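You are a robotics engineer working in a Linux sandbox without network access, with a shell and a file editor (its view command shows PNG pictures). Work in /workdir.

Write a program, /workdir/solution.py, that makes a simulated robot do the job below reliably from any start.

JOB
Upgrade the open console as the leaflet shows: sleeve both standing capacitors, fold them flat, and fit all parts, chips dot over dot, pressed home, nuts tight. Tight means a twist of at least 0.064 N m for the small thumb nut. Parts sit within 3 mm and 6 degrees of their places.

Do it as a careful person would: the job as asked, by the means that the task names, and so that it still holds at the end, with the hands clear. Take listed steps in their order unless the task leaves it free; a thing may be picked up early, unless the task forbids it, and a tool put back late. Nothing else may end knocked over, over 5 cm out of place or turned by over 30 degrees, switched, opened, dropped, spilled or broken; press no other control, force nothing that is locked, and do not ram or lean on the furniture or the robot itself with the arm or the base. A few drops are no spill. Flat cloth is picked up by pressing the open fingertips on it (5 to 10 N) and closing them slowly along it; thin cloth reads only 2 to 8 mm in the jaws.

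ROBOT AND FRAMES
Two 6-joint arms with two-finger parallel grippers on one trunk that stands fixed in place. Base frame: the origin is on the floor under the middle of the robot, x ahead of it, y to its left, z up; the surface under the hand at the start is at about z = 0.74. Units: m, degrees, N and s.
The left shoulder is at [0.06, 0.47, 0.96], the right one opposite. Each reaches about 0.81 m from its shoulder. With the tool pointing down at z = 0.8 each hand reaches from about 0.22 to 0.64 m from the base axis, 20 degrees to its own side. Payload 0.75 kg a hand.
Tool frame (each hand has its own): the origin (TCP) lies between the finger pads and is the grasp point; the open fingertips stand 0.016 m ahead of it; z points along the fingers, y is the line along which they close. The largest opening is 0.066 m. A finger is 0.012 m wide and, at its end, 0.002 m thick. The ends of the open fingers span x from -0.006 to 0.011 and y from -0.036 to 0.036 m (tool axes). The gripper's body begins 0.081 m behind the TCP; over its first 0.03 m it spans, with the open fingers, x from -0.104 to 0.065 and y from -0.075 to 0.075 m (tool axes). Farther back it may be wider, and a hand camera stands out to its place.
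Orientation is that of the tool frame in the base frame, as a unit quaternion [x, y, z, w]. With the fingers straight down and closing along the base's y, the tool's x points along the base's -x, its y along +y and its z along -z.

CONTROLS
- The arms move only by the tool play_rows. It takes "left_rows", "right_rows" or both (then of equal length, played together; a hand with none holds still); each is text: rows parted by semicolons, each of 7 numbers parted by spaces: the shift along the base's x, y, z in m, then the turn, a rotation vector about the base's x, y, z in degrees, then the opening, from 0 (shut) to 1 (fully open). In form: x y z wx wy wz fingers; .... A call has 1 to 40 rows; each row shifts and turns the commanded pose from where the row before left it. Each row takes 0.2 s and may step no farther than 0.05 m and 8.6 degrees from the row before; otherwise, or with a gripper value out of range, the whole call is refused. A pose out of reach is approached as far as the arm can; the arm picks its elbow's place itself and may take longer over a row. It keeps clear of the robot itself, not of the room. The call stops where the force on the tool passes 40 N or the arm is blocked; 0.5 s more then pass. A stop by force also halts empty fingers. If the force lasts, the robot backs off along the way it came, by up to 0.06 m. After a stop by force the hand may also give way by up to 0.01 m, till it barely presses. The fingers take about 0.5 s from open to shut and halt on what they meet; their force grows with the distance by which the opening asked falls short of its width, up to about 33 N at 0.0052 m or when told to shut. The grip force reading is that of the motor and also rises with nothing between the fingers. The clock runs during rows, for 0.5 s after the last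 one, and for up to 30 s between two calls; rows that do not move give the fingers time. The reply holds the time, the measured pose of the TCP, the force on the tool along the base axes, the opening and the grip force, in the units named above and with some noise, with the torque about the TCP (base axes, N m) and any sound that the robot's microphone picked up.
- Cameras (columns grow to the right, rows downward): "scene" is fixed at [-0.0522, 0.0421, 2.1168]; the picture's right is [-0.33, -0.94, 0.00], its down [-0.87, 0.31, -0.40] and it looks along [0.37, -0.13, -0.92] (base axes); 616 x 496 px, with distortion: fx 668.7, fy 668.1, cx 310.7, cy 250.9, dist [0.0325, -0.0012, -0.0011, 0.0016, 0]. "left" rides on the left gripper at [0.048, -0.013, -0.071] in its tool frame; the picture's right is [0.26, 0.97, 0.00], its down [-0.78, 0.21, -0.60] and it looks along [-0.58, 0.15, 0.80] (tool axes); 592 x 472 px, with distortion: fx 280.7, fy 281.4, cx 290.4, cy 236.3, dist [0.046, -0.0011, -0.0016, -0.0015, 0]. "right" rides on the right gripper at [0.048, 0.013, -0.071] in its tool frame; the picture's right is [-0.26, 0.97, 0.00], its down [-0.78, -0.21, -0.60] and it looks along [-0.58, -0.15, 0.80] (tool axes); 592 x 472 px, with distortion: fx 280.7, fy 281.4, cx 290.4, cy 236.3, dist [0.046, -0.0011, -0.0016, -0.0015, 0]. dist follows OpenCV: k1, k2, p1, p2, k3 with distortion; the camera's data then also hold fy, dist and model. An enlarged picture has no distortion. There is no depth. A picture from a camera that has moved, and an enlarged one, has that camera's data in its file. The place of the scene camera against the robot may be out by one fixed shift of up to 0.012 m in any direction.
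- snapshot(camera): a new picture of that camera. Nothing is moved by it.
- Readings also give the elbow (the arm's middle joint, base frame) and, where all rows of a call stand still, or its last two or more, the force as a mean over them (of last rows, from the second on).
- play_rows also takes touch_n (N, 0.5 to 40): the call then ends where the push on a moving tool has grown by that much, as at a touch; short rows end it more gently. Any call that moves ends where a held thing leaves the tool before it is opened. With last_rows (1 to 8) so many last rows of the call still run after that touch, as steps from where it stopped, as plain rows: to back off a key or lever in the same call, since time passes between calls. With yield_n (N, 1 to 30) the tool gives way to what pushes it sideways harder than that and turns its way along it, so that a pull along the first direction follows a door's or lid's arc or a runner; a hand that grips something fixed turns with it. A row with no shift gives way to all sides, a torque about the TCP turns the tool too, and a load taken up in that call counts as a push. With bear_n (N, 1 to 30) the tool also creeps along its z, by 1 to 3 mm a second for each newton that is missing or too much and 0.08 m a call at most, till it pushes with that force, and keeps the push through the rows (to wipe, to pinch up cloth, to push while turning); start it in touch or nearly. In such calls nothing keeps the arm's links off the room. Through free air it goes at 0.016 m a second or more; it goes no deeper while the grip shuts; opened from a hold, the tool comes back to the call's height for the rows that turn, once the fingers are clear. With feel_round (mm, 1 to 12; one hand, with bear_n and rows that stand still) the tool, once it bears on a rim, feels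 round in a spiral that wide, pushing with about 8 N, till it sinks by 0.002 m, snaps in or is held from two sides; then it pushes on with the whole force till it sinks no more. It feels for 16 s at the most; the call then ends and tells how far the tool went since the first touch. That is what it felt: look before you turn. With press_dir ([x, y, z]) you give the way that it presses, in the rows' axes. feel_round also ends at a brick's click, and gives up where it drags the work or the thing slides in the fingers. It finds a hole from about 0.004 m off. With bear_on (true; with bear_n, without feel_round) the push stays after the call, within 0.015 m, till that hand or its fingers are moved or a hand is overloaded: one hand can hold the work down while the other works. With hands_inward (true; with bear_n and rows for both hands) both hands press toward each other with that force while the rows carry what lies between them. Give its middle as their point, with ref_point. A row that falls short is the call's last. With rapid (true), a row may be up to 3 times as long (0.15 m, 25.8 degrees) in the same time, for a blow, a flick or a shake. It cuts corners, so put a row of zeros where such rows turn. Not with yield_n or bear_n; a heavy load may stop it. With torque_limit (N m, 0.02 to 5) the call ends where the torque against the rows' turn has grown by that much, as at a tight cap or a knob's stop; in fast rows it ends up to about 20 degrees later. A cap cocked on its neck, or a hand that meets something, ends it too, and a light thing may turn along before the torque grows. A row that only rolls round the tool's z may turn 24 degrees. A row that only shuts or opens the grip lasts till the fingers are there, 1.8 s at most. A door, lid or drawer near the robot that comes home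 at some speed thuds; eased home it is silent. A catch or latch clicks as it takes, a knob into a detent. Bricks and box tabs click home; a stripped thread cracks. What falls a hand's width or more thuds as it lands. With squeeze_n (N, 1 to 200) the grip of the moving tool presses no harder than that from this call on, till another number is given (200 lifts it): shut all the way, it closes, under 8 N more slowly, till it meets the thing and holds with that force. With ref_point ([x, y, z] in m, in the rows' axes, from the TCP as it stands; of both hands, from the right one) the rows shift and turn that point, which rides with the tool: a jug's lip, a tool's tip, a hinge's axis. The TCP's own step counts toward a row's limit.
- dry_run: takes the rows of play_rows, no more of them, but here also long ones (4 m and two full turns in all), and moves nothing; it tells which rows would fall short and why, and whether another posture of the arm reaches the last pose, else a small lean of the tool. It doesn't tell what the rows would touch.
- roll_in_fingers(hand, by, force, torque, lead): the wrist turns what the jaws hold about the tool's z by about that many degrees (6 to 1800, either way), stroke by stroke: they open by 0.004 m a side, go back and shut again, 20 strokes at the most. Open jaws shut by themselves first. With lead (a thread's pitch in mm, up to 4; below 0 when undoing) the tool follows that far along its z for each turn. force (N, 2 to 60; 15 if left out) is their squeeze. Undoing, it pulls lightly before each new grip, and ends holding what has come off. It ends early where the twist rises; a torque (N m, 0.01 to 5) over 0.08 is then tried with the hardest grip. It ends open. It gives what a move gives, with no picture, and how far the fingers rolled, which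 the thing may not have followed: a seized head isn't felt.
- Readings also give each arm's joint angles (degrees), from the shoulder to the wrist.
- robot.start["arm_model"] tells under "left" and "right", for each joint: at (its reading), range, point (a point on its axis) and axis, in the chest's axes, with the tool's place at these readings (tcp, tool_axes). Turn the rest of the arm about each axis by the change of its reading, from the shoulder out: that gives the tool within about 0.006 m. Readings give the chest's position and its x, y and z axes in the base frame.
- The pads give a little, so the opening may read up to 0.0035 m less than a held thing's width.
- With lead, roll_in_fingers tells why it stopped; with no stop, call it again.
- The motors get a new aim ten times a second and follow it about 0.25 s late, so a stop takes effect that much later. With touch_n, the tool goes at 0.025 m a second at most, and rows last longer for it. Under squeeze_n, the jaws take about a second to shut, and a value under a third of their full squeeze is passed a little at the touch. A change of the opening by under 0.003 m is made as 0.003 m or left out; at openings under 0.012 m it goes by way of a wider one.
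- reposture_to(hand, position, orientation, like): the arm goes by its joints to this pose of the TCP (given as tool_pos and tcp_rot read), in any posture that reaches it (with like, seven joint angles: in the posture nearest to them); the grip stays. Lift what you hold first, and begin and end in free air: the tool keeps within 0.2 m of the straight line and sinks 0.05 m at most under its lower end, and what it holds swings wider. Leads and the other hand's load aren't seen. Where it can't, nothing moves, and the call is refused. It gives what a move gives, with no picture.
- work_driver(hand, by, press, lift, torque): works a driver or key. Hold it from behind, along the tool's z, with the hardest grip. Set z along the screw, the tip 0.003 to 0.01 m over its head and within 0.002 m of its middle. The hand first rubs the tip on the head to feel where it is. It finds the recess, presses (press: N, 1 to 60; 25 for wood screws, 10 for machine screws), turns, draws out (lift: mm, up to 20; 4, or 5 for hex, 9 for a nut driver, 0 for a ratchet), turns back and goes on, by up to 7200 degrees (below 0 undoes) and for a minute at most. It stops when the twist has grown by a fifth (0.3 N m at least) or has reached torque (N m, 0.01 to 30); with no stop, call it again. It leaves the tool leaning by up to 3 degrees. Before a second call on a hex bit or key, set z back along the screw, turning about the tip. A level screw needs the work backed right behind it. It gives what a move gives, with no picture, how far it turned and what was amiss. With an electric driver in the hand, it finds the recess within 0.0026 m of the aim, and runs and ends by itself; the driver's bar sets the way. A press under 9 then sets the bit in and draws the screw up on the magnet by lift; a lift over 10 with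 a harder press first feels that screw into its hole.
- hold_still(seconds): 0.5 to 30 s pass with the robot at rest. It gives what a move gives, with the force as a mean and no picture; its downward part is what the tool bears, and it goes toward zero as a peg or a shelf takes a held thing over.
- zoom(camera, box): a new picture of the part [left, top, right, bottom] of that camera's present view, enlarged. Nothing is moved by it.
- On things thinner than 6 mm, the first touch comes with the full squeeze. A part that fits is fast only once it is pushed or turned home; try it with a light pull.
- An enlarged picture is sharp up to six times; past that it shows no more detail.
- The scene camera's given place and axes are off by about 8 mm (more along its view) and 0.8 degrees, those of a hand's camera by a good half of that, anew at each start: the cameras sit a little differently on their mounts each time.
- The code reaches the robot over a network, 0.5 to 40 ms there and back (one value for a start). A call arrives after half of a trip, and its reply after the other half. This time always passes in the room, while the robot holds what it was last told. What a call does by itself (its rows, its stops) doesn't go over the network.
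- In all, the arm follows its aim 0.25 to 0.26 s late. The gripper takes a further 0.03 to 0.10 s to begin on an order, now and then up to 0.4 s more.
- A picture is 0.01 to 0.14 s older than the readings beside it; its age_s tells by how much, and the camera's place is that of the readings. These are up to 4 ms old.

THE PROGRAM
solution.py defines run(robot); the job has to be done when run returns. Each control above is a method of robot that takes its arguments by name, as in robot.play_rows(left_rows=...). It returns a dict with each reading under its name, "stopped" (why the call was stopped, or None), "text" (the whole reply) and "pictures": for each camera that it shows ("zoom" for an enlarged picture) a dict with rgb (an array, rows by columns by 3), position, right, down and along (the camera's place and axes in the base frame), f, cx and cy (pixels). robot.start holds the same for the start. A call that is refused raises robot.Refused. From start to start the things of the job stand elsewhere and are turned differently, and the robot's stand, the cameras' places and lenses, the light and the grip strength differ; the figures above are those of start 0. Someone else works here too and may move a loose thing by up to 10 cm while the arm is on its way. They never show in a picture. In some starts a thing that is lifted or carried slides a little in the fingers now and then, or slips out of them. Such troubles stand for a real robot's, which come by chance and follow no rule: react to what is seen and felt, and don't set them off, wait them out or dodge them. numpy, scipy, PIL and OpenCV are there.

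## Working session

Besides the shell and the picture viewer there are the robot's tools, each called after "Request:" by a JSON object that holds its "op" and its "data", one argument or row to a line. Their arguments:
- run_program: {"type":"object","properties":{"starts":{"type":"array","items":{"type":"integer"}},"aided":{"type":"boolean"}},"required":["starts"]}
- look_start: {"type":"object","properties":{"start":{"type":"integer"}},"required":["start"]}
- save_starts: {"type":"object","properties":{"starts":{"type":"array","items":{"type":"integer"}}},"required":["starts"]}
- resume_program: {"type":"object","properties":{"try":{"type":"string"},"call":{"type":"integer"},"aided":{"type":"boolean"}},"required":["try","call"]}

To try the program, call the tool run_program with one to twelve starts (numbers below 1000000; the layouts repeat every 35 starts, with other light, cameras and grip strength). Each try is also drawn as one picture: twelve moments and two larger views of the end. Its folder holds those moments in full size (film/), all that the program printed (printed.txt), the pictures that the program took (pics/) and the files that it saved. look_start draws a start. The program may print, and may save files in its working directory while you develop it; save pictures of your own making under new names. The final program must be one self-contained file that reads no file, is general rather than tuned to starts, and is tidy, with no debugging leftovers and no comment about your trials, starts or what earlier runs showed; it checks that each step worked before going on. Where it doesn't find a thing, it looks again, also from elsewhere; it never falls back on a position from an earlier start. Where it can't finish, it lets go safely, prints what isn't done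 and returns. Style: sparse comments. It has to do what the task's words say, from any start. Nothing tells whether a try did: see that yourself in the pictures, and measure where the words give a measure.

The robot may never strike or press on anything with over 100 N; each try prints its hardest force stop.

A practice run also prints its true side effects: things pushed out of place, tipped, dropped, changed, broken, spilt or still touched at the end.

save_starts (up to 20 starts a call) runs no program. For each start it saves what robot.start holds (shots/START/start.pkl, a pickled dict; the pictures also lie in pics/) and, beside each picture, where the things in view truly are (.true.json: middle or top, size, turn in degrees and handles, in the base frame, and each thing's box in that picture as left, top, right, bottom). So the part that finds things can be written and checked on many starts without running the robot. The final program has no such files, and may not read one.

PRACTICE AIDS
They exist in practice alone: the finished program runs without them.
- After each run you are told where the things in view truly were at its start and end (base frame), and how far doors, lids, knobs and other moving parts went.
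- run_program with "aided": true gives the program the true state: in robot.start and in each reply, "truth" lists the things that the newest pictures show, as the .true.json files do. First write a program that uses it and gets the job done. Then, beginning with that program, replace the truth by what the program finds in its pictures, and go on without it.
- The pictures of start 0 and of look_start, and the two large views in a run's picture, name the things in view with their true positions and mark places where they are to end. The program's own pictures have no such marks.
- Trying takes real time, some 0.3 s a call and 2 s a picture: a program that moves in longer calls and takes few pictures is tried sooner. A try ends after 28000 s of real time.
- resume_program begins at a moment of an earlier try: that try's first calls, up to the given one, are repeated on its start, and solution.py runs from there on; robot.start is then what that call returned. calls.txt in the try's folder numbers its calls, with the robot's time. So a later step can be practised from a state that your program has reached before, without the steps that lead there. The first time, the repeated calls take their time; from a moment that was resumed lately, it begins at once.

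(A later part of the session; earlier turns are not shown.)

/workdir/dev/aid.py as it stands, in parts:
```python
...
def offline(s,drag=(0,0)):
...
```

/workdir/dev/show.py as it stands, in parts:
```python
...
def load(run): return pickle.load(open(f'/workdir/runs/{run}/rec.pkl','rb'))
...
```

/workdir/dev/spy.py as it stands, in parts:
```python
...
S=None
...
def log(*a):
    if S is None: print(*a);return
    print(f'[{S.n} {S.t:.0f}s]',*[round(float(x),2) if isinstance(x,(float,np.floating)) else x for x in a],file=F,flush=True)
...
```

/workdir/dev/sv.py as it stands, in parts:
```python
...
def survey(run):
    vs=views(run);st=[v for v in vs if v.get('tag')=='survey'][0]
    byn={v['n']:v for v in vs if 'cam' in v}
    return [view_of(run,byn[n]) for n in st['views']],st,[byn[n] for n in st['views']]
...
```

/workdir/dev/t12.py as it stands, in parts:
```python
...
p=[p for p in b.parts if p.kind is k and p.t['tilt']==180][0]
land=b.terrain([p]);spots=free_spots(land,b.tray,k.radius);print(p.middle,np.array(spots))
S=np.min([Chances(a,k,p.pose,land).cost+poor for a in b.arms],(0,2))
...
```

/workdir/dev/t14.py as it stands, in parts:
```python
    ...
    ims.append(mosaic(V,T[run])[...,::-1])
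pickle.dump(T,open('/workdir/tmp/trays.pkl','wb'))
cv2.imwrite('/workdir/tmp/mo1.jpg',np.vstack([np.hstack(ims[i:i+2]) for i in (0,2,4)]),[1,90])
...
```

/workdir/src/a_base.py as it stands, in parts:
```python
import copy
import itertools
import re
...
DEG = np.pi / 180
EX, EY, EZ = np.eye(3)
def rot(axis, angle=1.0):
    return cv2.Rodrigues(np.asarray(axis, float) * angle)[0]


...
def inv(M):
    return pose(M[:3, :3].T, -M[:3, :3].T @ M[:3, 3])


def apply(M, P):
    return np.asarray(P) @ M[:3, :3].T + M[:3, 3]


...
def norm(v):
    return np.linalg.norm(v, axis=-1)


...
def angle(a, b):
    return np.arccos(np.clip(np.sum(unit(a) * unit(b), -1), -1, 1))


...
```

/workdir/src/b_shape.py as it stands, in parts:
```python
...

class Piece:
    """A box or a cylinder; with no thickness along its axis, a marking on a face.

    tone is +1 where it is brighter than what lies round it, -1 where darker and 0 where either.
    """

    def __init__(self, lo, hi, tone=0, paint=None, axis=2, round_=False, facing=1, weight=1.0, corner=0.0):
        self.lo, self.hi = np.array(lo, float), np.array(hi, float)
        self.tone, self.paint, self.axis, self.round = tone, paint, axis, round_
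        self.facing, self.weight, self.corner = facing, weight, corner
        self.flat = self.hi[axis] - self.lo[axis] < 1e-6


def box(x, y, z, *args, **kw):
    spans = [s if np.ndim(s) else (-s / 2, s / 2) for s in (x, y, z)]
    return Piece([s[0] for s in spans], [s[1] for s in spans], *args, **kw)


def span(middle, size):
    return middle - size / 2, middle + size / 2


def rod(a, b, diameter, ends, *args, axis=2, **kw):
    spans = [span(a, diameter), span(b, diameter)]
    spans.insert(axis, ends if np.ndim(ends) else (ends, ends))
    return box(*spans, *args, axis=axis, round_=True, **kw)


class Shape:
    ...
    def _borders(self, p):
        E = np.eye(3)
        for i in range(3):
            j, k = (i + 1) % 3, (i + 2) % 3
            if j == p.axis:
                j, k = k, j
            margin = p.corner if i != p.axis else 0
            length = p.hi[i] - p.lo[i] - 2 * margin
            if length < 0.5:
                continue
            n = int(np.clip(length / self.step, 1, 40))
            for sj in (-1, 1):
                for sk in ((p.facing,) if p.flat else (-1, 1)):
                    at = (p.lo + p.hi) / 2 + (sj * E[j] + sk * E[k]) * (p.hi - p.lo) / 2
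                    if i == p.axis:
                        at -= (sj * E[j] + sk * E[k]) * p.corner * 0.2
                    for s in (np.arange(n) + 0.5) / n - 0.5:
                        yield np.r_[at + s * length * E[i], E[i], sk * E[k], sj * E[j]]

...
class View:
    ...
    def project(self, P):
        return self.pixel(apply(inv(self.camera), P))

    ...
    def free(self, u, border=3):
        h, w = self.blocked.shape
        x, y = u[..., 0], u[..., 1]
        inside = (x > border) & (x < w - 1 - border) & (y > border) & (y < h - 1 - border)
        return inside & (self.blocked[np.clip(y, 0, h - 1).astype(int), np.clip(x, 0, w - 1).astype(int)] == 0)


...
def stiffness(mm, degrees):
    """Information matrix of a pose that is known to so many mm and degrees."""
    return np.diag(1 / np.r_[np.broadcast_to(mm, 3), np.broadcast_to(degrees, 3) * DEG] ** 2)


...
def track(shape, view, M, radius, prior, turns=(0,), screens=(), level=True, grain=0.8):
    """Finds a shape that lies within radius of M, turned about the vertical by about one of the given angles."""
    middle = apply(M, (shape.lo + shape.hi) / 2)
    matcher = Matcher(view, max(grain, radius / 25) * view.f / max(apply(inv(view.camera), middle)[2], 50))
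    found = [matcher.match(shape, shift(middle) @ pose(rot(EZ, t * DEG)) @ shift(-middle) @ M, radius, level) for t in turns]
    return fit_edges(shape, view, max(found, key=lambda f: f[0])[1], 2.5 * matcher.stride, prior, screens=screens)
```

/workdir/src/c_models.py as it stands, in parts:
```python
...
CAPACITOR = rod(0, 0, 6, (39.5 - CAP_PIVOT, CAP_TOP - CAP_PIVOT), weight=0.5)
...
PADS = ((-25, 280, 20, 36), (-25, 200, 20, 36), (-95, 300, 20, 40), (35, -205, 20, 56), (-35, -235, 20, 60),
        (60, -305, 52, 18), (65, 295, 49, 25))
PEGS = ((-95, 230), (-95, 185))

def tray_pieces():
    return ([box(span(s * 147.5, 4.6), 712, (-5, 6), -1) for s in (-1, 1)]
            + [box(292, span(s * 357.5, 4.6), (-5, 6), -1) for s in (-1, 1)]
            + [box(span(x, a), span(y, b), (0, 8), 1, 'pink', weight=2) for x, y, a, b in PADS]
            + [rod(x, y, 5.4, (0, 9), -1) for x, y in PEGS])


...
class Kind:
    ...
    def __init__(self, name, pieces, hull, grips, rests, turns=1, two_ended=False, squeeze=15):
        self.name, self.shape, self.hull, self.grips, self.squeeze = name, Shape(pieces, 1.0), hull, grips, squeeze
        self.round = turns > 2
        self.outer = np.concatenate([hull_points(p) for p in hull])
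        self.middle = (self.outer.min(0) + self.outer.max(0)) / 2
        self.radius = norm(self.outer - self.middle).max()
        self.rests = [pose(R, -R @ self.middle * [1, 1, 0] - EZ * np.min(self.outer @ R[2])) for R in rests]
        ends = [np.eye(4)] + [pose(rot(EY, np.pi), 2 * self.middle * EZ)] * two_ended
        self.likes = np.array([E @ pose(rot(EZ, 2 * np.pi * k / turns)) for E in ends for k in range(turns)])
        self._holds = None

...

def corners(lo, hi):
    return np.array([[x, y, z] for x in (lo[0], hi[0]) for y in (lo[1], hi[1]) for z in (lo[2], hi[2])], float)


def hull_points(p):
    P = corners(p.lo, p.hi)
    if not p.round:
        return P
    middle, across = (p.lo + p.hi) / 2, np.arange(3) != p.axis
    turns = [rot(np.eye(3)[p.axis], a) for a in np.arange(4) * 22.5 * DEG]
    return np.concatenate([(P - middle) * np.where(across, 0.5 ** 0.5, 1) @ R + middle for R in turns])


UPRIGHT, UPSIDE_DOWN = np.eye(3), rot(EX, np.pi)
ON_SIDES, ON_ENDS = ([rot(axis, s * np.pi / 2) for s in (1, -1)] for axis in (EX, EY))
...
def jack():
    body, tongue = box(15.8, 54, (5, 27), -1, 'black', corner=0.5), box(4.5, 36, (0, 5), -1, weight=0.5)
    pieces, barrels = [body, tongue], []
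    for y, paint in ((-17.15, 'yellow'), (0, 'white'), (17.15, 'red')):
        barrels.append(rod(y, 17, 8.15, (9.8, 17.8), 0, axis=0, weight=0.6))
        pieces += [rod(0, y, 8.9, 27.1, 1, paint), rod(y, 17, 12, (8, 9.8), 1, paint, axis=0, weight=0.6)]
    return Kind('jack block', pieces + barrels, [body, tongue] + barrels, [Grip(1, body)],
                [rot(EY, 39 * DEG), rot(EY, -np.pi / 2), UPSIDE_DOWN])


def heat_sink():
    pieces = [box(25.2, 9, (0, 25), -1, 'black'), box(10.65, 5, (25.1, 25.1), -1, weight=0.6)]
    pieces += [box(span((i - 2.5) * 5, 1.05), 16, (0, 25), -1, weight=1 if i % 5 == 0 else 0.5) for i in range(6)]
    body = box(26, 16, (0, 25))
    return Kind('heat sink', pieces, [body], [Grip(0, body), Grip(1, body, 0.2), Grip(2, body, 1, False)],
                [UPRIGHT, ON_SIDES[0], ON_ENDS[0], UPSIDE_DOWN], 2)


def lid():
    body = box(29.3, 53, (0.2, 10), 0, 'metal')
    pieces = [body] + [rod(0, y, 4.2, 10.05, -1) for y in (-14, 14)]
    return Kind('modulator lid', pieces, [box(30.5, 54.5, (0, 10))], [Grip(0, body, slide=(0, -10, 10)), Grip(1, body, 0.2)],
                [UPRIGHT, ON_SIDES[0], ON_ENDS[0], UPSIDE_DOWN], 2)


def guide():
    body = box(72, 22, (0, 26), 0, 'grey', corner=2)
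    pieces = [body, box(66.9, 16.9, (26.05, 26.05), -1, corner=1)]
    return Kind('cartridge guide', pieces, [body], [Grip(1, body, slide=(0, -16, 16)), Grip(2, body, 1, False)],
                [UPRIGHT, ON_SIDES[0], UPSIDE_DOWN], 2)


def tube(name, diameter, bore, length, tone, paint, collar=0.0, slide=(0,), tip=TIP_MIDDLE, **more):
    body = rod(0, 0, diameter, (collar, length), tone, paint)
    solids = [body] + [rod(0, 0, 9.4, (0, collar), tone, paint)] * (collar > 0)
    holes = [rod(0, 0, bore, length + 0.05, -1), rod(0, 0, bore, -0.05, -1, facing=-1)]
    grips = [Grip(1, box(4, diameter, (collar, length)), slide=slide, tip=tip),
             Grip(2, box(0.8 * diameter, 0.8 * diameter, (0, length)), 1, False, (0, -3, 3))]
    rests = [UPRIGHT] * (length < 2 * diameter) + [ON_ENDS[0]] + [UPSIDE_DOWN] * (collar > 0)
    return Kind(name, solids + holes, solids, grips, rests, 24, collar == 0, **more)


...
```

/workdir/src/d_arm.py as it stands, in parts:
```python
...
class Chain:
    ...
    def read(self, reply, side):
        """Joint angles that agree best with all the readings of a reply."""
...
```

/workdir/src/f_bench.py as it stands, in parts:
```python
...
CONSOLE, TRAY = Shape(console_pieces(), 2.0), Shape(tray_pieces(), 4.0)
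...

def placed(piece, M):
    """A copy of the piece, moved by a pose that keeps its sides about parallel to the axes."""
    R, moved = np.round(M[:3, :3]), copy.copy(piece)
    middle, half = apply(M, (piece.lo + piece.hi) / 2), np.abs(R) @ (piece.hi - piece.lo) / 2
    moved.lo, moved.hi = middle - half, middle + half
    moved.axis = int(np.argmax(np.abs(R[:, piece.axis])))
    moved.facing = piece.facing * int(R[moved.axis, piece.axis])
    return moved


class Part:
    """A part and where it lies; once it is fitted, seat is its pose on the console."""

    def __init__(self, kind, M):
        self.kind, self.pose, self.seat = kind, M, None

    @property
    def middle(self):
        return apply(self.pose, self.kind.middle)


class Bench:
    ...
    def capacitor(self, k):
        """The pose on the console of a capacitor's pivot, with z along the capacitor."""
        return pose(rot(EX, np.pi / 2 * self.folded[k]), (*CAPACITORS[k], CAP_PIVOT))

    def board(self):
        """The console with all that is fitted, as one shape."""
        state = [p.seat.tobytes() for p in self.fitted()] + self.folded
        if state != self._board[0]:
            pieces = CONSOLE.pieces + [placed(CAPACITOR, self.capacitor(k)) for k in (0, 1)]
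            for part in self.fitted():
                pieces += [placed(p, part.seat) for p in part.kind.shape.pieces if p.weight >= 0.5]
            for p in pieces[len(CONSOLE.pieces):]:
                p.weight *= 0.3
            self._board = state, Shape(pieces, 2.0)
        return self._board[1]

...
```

View /workdir/tmp/mo1.jpg

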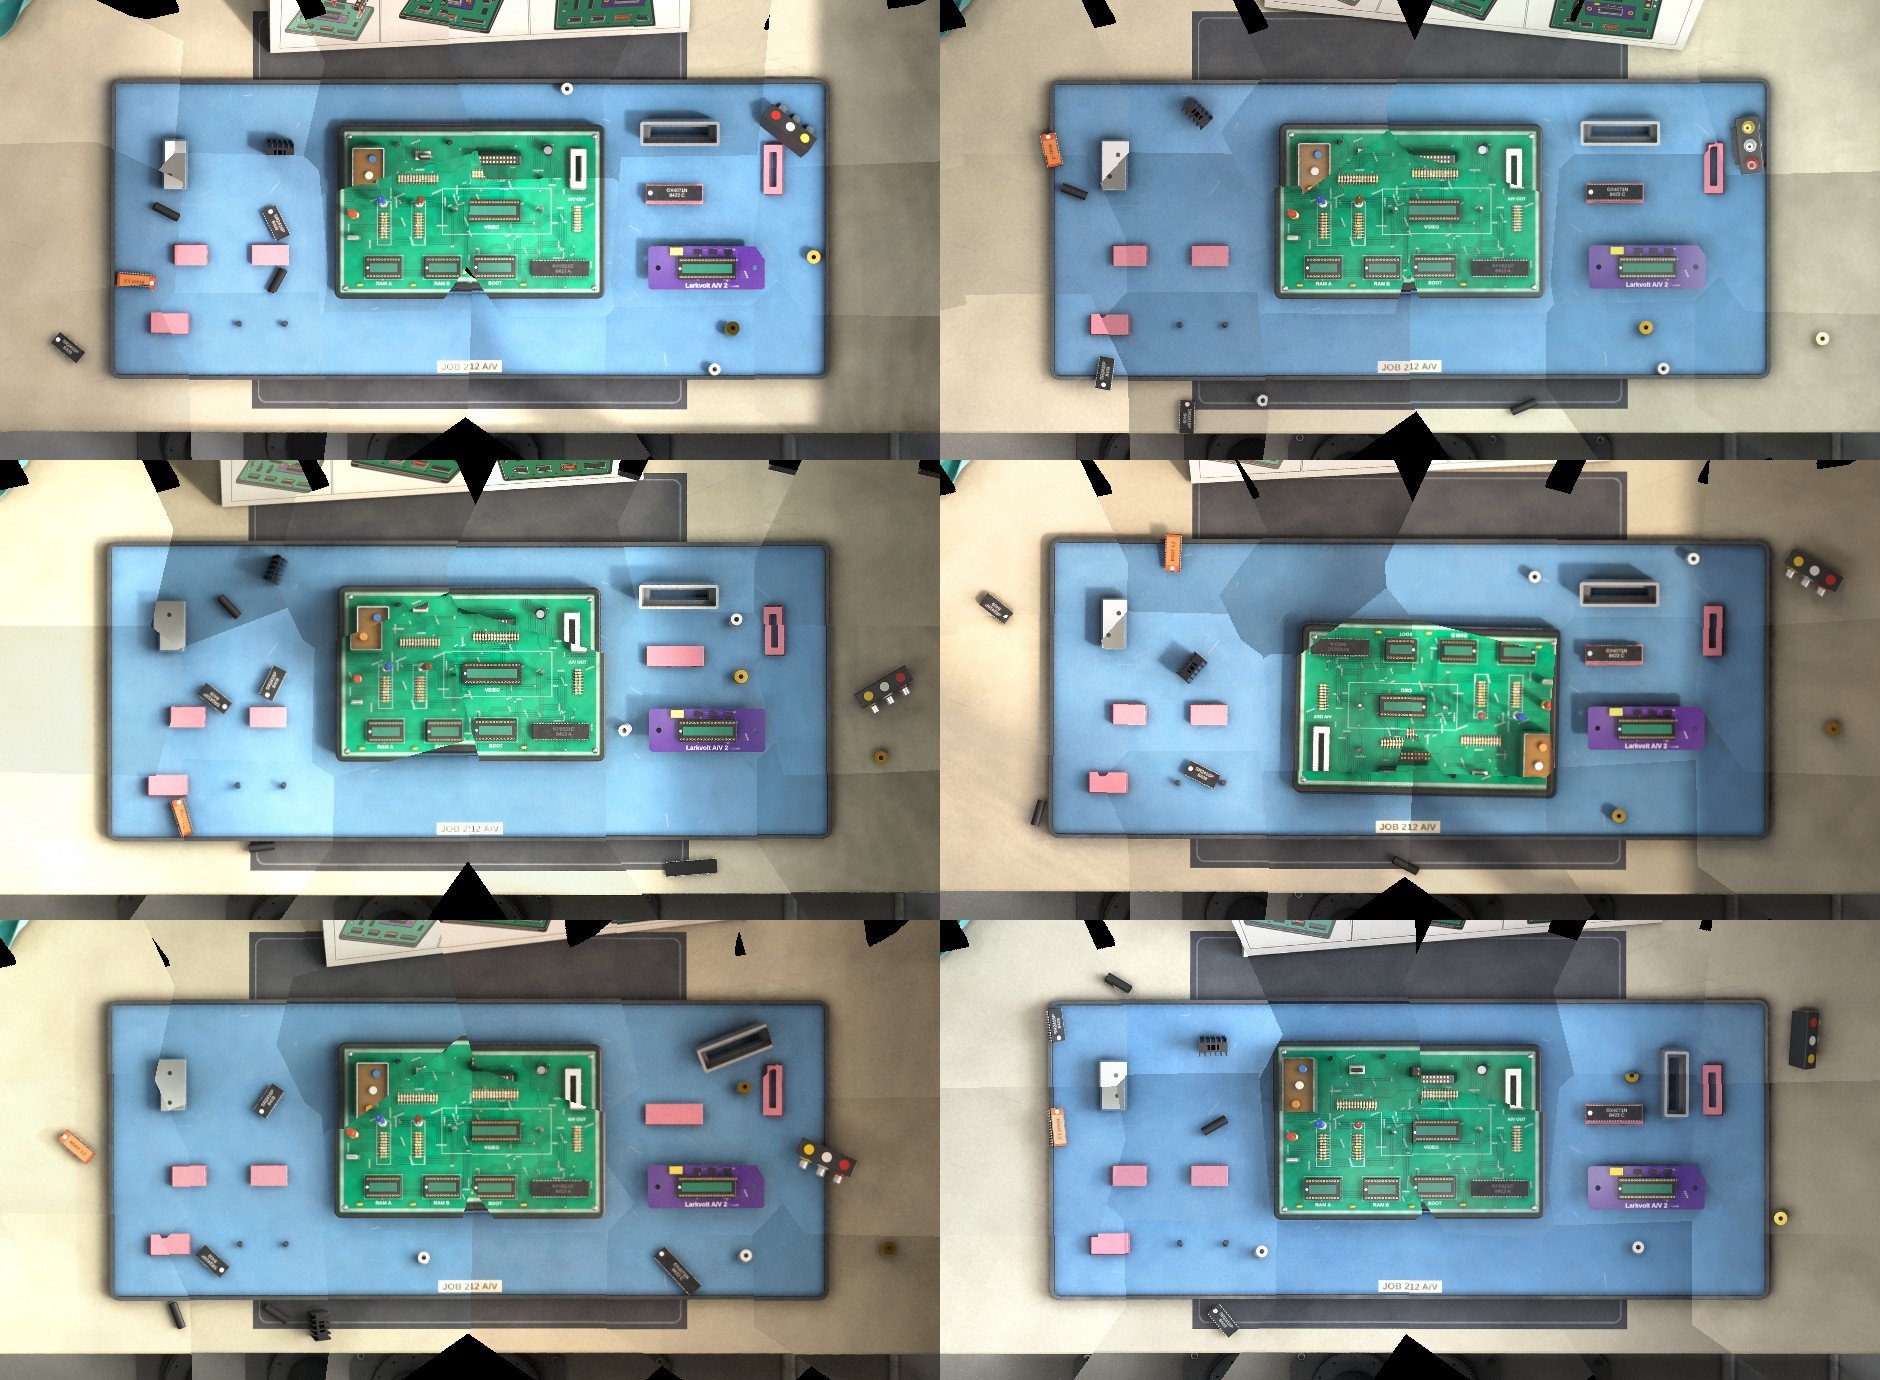

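View /workdir/tmp/mo2.jpg

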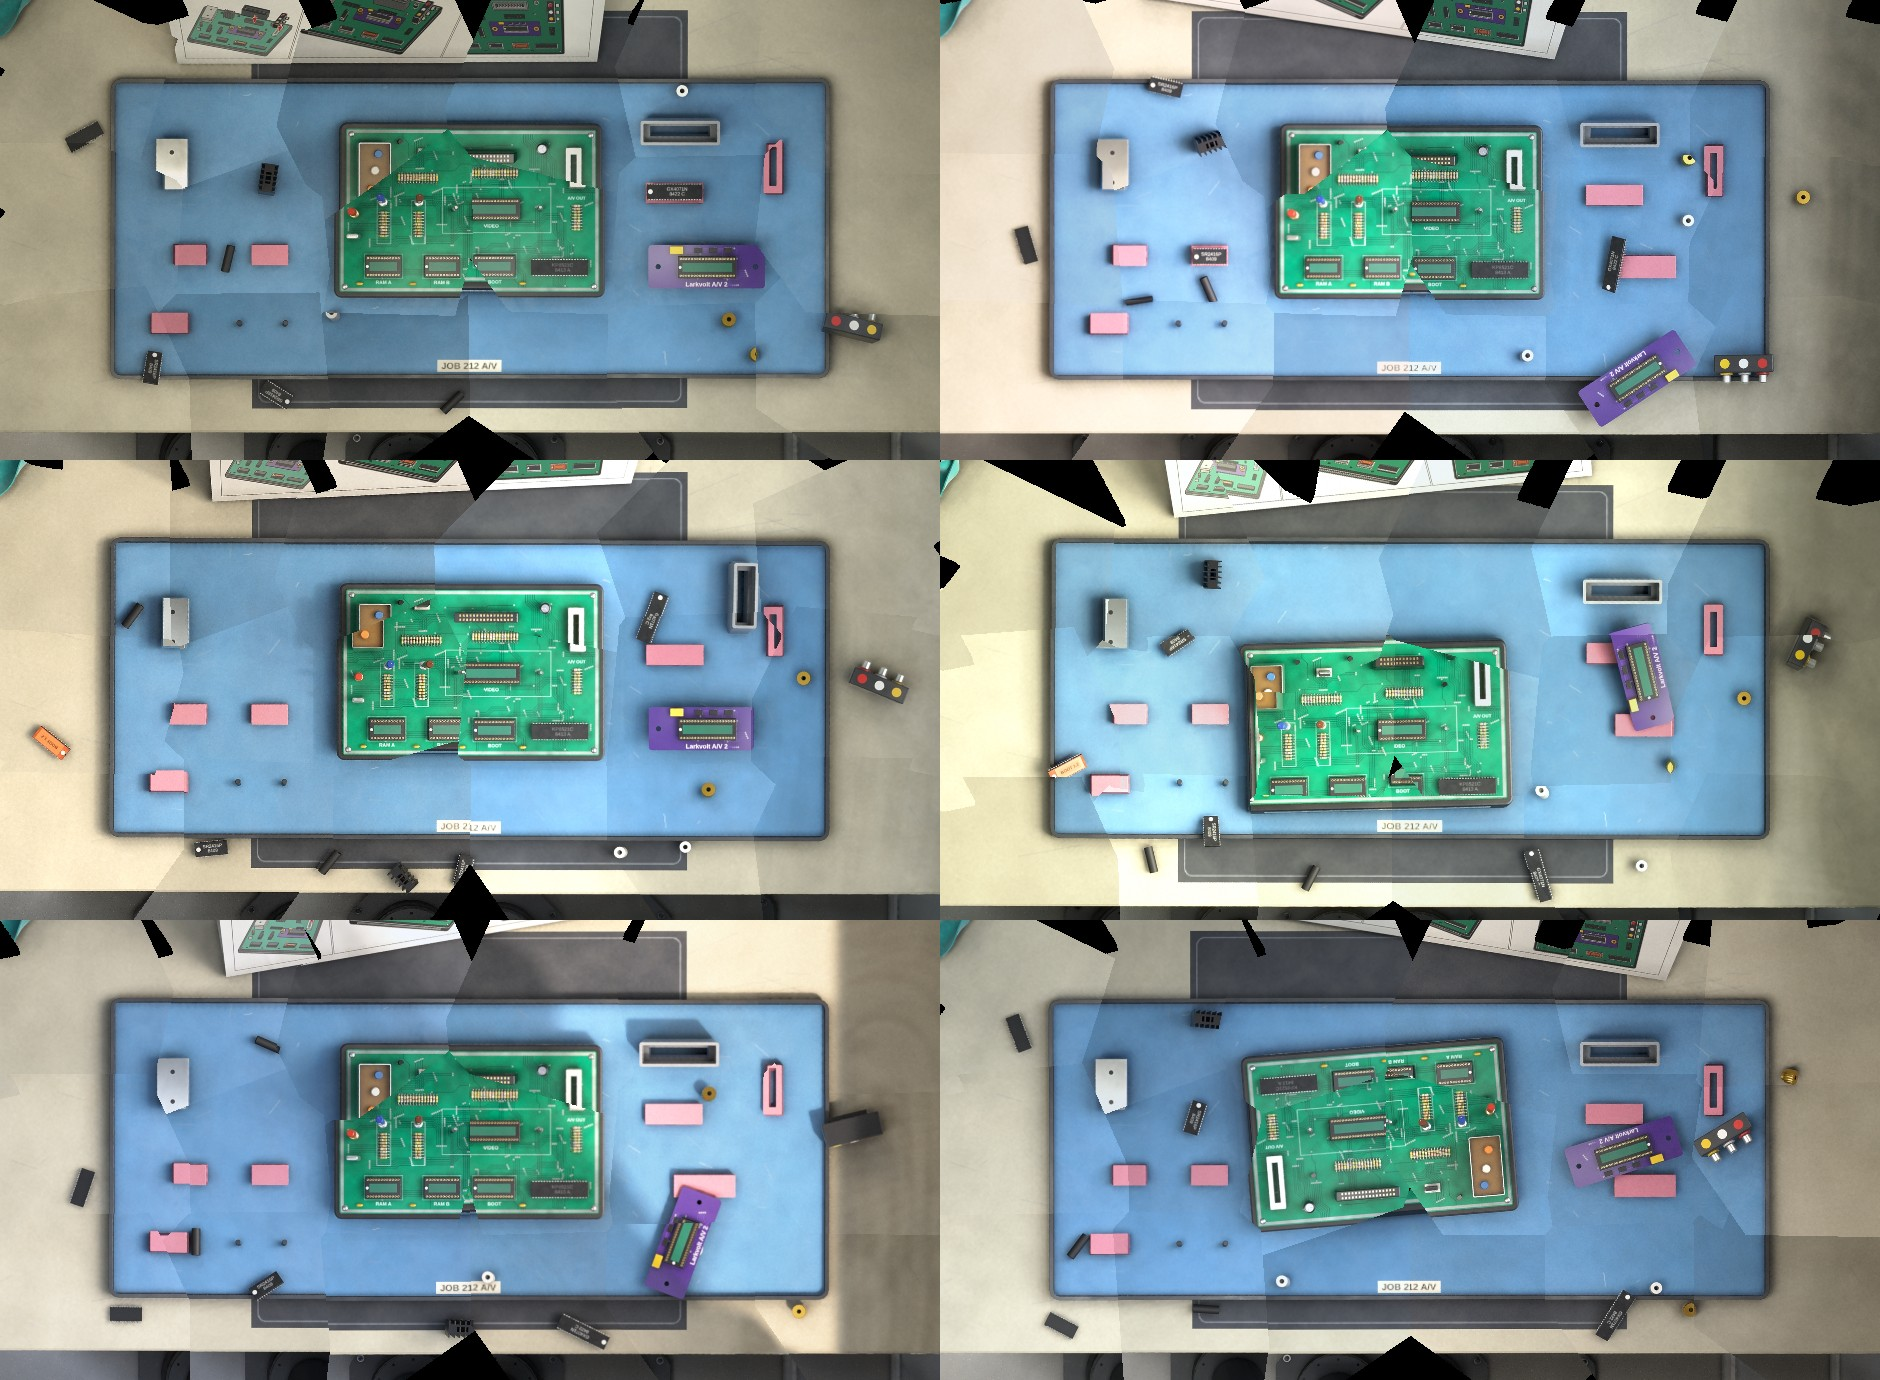

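```bash
cd /workdir; python3 - <<'E'
import re
s=open('src/c_models.py').read()
s=s.replace("""def tray_pieces():
    return ([box(span(s * 147.5, 4.6), 712, (-5, 6), -1) for s in (-1, 1)]
            + [box(292, span(s * 357.5, 4.6), (-5, 6), -1) for s in (-1, 1)]
            + [box(span(x, a), span(y, b), (0, 8), 1, 'pink', weight=2) for x, y, a, b in PADS]
            + [rod(x, y, 5.4, (0, 9), -1) for x, y in PEGS])
""","""TRAY_FLOOR, TRAY_LABEL = box(296, 716, (0, 0), 0, 'blue'), box(span(-137, 13), 66, (0, 0))
TABLE_TOP, MAT = box((-202, 420), (-620, 560), (-5, -5), 0, 'beige'), box((-178.5, 218), 437, (-5, -5), -1, 'slate')


def tray_pieces():
    return ([box(span(s * 147.5, 4.6), 716, (-5, 6), -1) for s in (-1, 1)]
            + [box(296, span(s * 357.5, 4.6), (-5, 6), -1) for s in (-1, 1)]
            + [box(span(x, a), span(y, b), (0, 8), 1, 'pink', weight=2) for x, y, a, b in PADS]
            + [rod(x, y, 5.4, (0, 9), -1) for x, y in PEGS])
""")
s=s.replace("""def corners(lo, hi):
    return np.array([[x, y, z] for x in (lo[0], hi[0]) for y in (lo[1], hi[1]) for z in (lo[2], hi[2])], float)


def hull_points(p):
    P = corners(p.lo, p.hi)
    if not p.round:
        return P
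    middle, across = (p.lo + p.hi) / 2, np.arange(3) != p.axis
    turns = [rot(np.eye(3)[p.axis], a) for a in np.arange(4) * 22.5 * DEG]
    return np.concatenate([(P - middle) * np.where(across, 0.5 ** 0.5, 1) @ R + middle for R in turns])


""","")
s=s.replace("np.concatenate([hull_points(p) for p in hull])","np.concatenate([p.points for p in hull])")
s=s.replace("rod(0, y, 4.2, 10.05, -1)","rod(0, y, 4.2, 10.05, -1, 'hole')")
s=s.replace("holes = [rod(0, 0, bore, length + 0.05, -1), rod(0, 0, bore, -0.05, -1, facing=-1)]","holes = [rod(0, 0, bore, length + 0.05, -1, 'hole'), rod(0, 0, bore, -0.05, -1, 'hole', facing=-1)]")
s=s.replace("box(66.9, 16.9, (26.05, 26.05), -1, corner=1)","box(66.9, 16.9, (26.05, 26.05), -1, 'any', corner=1)")
s=s.replace("pieces += [box(span((i - 2.5) * 5, 1.05), 16, (0, 25), -1, weight","pieces += [box(span((i - 2.5) * 5, 1.05), 16, (0, 25), -1, 'black', weight")
s=s.replace("box(4.5, 36, (0, 5), -1, weight=0.5)","box(4.5, 36, (0, 5), -1, 'black', weight=0.5)")
s=s.replace("barrels.append(rod(y, 17, 8.15, (9.8, 17.8), 0, axis=0, weight=0.6))","barrels.append(rod(y, 17, 8.15, (9.8, 17.8), 0, 'any', axis=0, weight=0.6))")
open('src/c_models.py','w').write(s)
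s=open('src/b_shape.py').read()
s=s.replace("""class Piece:""","""def corners(lo, hi):
    return np.array([[x, y, z] for x in (lo[0], hi[0]) for y in (lo[1], hi[1]) for z in (lo[2], hi[2])], float)


class Piece:""")
s=s.replace("""        self.lo, self.hi = np.array(lo, float), np.array(hi, float)
        self.tone, self.paint, self.axis, self.round = tone, paint, axis, round_
        self.facing, self.weight, self.corner = facing, weight, corner
        self.flat = self.hi[axis] - self.lo[axis] < 1e-6
""","""        self.lo, self.hi = np.array(lo, float), np.array(hi, float)
        self.tone, self.paint, self.axis, self.round = tone, paint, axis, round_
        self.facing, self.weight, self.corner = facing, weight, corner
        self.flat, self.middle = self.hi[axis] - self.lo[axis] < 1e-6, (self.lo + self.hi) / 2
        self.points = corners(self.lo, self.hi)
        if round_:
            square = (self.points - self.middle) * np.where(np.arange(3) != axis, 0.5 ** 0.5, 1)
            self.points = np.concatenate([square @ rot(np.eye(3)[axis], k * 22.5 * DEG) for k in range(4)]) + self.middle

    def placed(self, M, weight):
        \"\"\"A copy, moved by a pose that keeps its sides about parallel to the axes.\"\"\"
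        R = np.round(M[:3, :3])
        middle, half = apply(M, self.middle), np.abs(R) @ (self.hi - self.lo) / 2
        axis = int(np.argmax(np.abs(R[:, self.axis])))
        return Piece(middle - half, middle + half, self.tone, self.paint, axis, self.round,
                     self.facing * int(R[axis, self.axis]), self.weight * weight, self.corner)
""")
s=s.replace("(p.lo + p.hi) / 2","p.middle")
open('src/b_shape.py','w').write(s)
s=open('src/e_room.py').read()
s=s.replace("hull_points(p)","p.points")
open('src/e_room.py','w').write(s)
s=open('src/f_bench.py').read()
a=s.index("def placed(");b=s.index("class Part:")
s=s[:a]+s[b:]
s=s.replace("""[placed(CAPACITOR, self.capacitor(k)) for k in (0, 1)]""","""[CAPACITOR.placed(self.capacitor(k), 0.3) for k in (0, 1)]""")
s=s.replace("""[placed(p, part.seat) for p in""","""[p.placed(part.seat, 0.3) for p in""")
s=s.replace("""            for p in pieces[len(CONSOLE.pieces):]:
                p.weight *= 0.3
""","")
open('src/f_bench.py','w').write(s)
s=open('src/a_base.py').read().replace("import copy\n","")
open('src/a_base.py','w').write(s)
E
grep -n "hull_points\|placed\|copy\." src/*.py
cat > dev/t15.py <<'E'
from sv import *
from aid import *
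T=pickle.load(open('/workdir/tmp/trays.pkl','rb'))
def fill(canvas,view,p,M,val):
    u=view.project(apply(M,p.points));cv2.fillConvexPoly(canvas,cv2.convexHull(np.round(np.clip(u,-5000,5000)*8).astype(np.int32)),val,8,3)
R={k:[] for k in('beige','slate','pink','green')};S={};GT={}
for run,tray in T.items():
    V,st,D=survey(run);o=offline(int(run.split('start')[1])%35)
    blues=[]
    for v in V:
        lab=np.zeros(v.blocked.shape,np.uint8)
        for val,p,M in[(1,box((-195,160),(-470,470),(-5,-5)),tray),(2,MAT,tray),(3,TRAY_FLOOR,tray)]+[(4,p,tray) for p in TRAY.pieces if p.paint]+[(5,CONSOLE.pieces[1],st['console'])]: fill(lab,v,p,M,val)
        lab[v.blocked>0]=0;med={k:np.median(v.rgb[lab==k],0) for k in range(1,6) if (lab==k).sum()>1500}
        v.blue=med.get(3)
        if 3 in med:
            blues.append(med[3])
            for k,n in((1,'beige'),(2,'slate'),(4,'pink'),(5,'green')):
                if k in med: R[n].append(med[k]/med[3])
    print(run,np.median(blues[:8],0),np.median(blues[-8:],0));GT[run]=[]
    for p in o.parts:
        c=apply(tray@inv(o.tray),p.middle);GT[run].append((p.kind.name,c,p.t['tilt'],p.t['yaw']))
        vs=[v for v in V if v.free(v.project(c)[None],40)[0] and v.blue is not None]
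        if not vs or p.t['tilt'] not in(0,180) : continue
        v=min(vs,key=lambda v:angle(c-v.camera[:3,3],-EZ));f=track(p.kind.shape,v,tray@inv(o.tray)@p.pose,5,stiffness((5,5,1),(1,1,4)))
        if f.score<.4: continue
        lab=np.zeros(v.blocked.shape,np.uint8);eye=apply(inv(f.pose),v.camera[:3,3])
        ps=sorted([q for q in p.kind.shape.pieces if q.paint and(not q.flat or (eye-q.middle)[q.axis]*q.facing>0)],key=lambda q:(q.flat,-norm(q.middle-eye)*(not q.flat)));names=sorted({q.paint for q in ps})
        for q in ps: fill(lab,v,q,f.pose,names.index(q.paint)+1)
        for i,n in enumerate(names):
            m=cv2.erode((lab==i+1).astype(np.uint8),np.ones((3,3),np.uint8))>0
            if m.sum()>5: S.setdefault((p.kind.name,n),[]).append(np.median(v.rgb[m],0)/v.blue*[105,160,215])
pickle.dump(GT,open('/workdir/tmp/gt.pkl','wb'))
def desc(a):
    a=np.array(a);L=np.log(a+15);c=np.c_[L[:,0]-L[:,1],L[:,2]-L[:,1]];return len(a),np.median(a,0).round(),'lum',np.percentile(a.mean(1),[0,10,90,100]).round(),'chroma sd',c.std(0),'max',np.abs(c-np.median(c,0)).max(0)
for n,a in R.items(): print(n,*desc(np.array(a)*[105,160,215]))
for n,a in sorted(S.items()): print(n,*desc(a))
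E
cd dev; OMP_NUM_THREADS=1 python3 t15.py
```

```text
src/b_shape.py:26:    def placed(self, M, weight):
src/f_bench.py:68:            pieces = CONSOLE.pieces + [CAPACITOR.placed(self.capacitor(k), 0.3) for k in (0, 1)]
src/f_bench.py:70:                pieces += [p.placed(part.seat, 0.3) for p in part.kind.shape.pieces if p.weight >= 0.5]
011_start113 [137. 192. 235.] [129.5 172.  208.5]
011_start114 [113.  163.5 201.5] [109.5 145.5 178.5]
011_start216 [111.5 154.  185.5] [143.  194.  225.5]
011_start210 [100.  131.  154.5] [135.  176.5 203. ]
011_start188 [ 99.5 131.  154. ] [130.  179.5 206.5]
011_start192 [ 95.5 136.5 173.5] [127.5 177.  222.5]
011_start151 [ 95.5 137.5 168. ] [ 95.5 130.5 154. ]
011_start152 [108. 157. 201.] [148.5 195.5 238. ]
011_start84 [120.5 171.  211.5] [122.5 169.  203. ]
011_start86 [132.  184.  214.5] [144. 200. 226.]
011_start50 [137.5 184.  221. ] [114.  159.5 202.5]
011_start39 [ 94.5 134.5 169. ] [104.  151.5 194. ]
beige 151 [166. 173. 162.] lum [ 60. 101. 199. 223.] chroma sd [0.04 0.06] max [0.17 0.27]
slate 109 [79. 87. 98.] lum [ 65.  79. 122. 169.] chroma sd [0.08 0.06] max [0.33 0.41]
pink 149 [198. 154. 183.] lum [ 69.  93. 209. 267.] chroma sd [0.18 0.08] max [0.34 0.32]
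green 95 [ 45. 152. 125.] lum [ 51.  86. 129. 165.] chroma sd [0.22 0.04] max [0.66 0.17]
('boot chip', 'black') 5 [50. 55. 59.] lum [ 50.  51.  89. 109.] chroma sd [0.05 0.02] max [0.11 0.05]
('boot chip', 'orange') 3 [208. 147.  94.] lum [144. 145. 156. 157.] chroma sd [0.01 0.  ] max [0.02 0.01]
('boot chip', 'white') 3 [211. 234. 255.] lum [229. 230. 247. 250.] chroma sd [0.01 0.  ] max [0.02 0.  ]
('cartridge guide', 'any') 12 [55. 71. 85.] lum [55. 58. 83. 90.] chroma sd [0.07 0.03] max [0.15 0.07]
('cartridge guide', 'grey') 12 [168. 185. 204.] lum [111. 125. 205. 208.] chroma sd [0.05 0.04] max [0.11 0.1 ]
('graphics chip', 'black') 9 [60. 64. 71.] lum [51. 58. 70. 76.] chroma sd [0.02 0.01] max [0.04 0.03]
('graphics chip', 'white') 8 [230. 250. 272.] lum [206. 218. 286. 294.] chroma sd [0.03 0.03] max [0.07 0.07]
('heat sink', 'black') 11 [50. 58. 66.] lum [45. 51. 67. 81.] chroma sd [0.03 0.02] max [0.05 0.04]
('jack block', 'any') 6 [202. 215. 223.] lum [103. 139. 244. 250.] chroma sd [0.01 0.02] max [0.02 0.04]
('jack block', 'black') 6 [71. 75. 78.] lum [52. 61. 88. 96.] chroma sd [0.02 0.02] max [0.03 0.04]
('jack block', 'red') 6 [211.  65.  63.] lum [ 78.  86. 128. 135.] chroma sd [0.11 0.04] max [0.24 0.06]
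('jack block', 'white') 6 [245. 261. 267.] lum [199. 200. 288. 291.] chroma sd [0.01 0.01] max [0.02 0.02]
('jack block', 'yellow') 6 [242. 217.  62.] lum [129. 140. 197. 199.] chroma sd [0.01 0.24] max [0.02 0.44]
('memory chip', 'black') 17 [58. 64. 73.] lum [55. 58. 71. 73.] chroma sd [0.01 0.04] max [0.03 0.13]
('memory chip', 'white') 15 [198. 222. 244.] lum [193. 200. 264. 276.] chroma sd [0.03 0.06] max [0.06 0.17]
('modulator lid', 'hole') 12 [71. 78. 83.] lum [ 51.  63. 109. 119.] chroma sd [0.02 0.02] max [0.05 0.05]
('modulator lid', 'metal') 12 [173. 194. 212.] lum [109. 158. 251. 270.] chroma sd [0.02 0.03] max [0.03 0.04]
('spacer', 'hole') 22 [65. 70. 70.] lum [ 25.  50.  83. 114.] chroma sd [0.04 0.05] max [0.12 0.15]
('spacer', 'white') 22 [223. 240. 259.] lum [206. 209. 268. 282.] chroma sd [0.02 0.03] max [0.04 0.05]
('thumb nut', 'gold') 23 [179. 155.  70.] lum [ 54.  89. 198. 243.] chroma sd [0.08 0.17] max [0.23 0.65]
('thumb nut', 'hole') 23 [33. 29. 13.] lum [ 9. 13. 50. 68.] chroma sd [0.16 0.26] max [0.39 0.51]
('upgrade card', 'black') 10 [72. 78. 84.] lum [60. 68. 92. 95.] chroma sd [0.02 0.02] max [0.06 0.04]
('upgrade card', 'gold') 10 [152. 149. 123.] lum [107. 112. 169. 178.] chroma sd [0.02 0.05] max [0.06 0.12]
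('upgrade card', 'green') 10 [ 74. 155. 138.] lum [110. 114. 130. 132.] chroma sd [0.11 0.03] max [0.22 0.05]
('upgrade card', 'purple') 10 [110.  95. 181.] lum [117. 118. 153. 155.] chroma sd [0.05 0.13] max [0.09 0.25]
('upgrade card', 'white') 10 [243. 279. 302.] lum [206. 232. 297. 300.] chroma sd [0.03 0.02] max [0.07 0.05]
('upgrade card', 'yellow') 8 [245. 263. 131.] lum [182. 191. 237. 245.] chroma sd [0.05 0.18] max [0.09 0.34]
```

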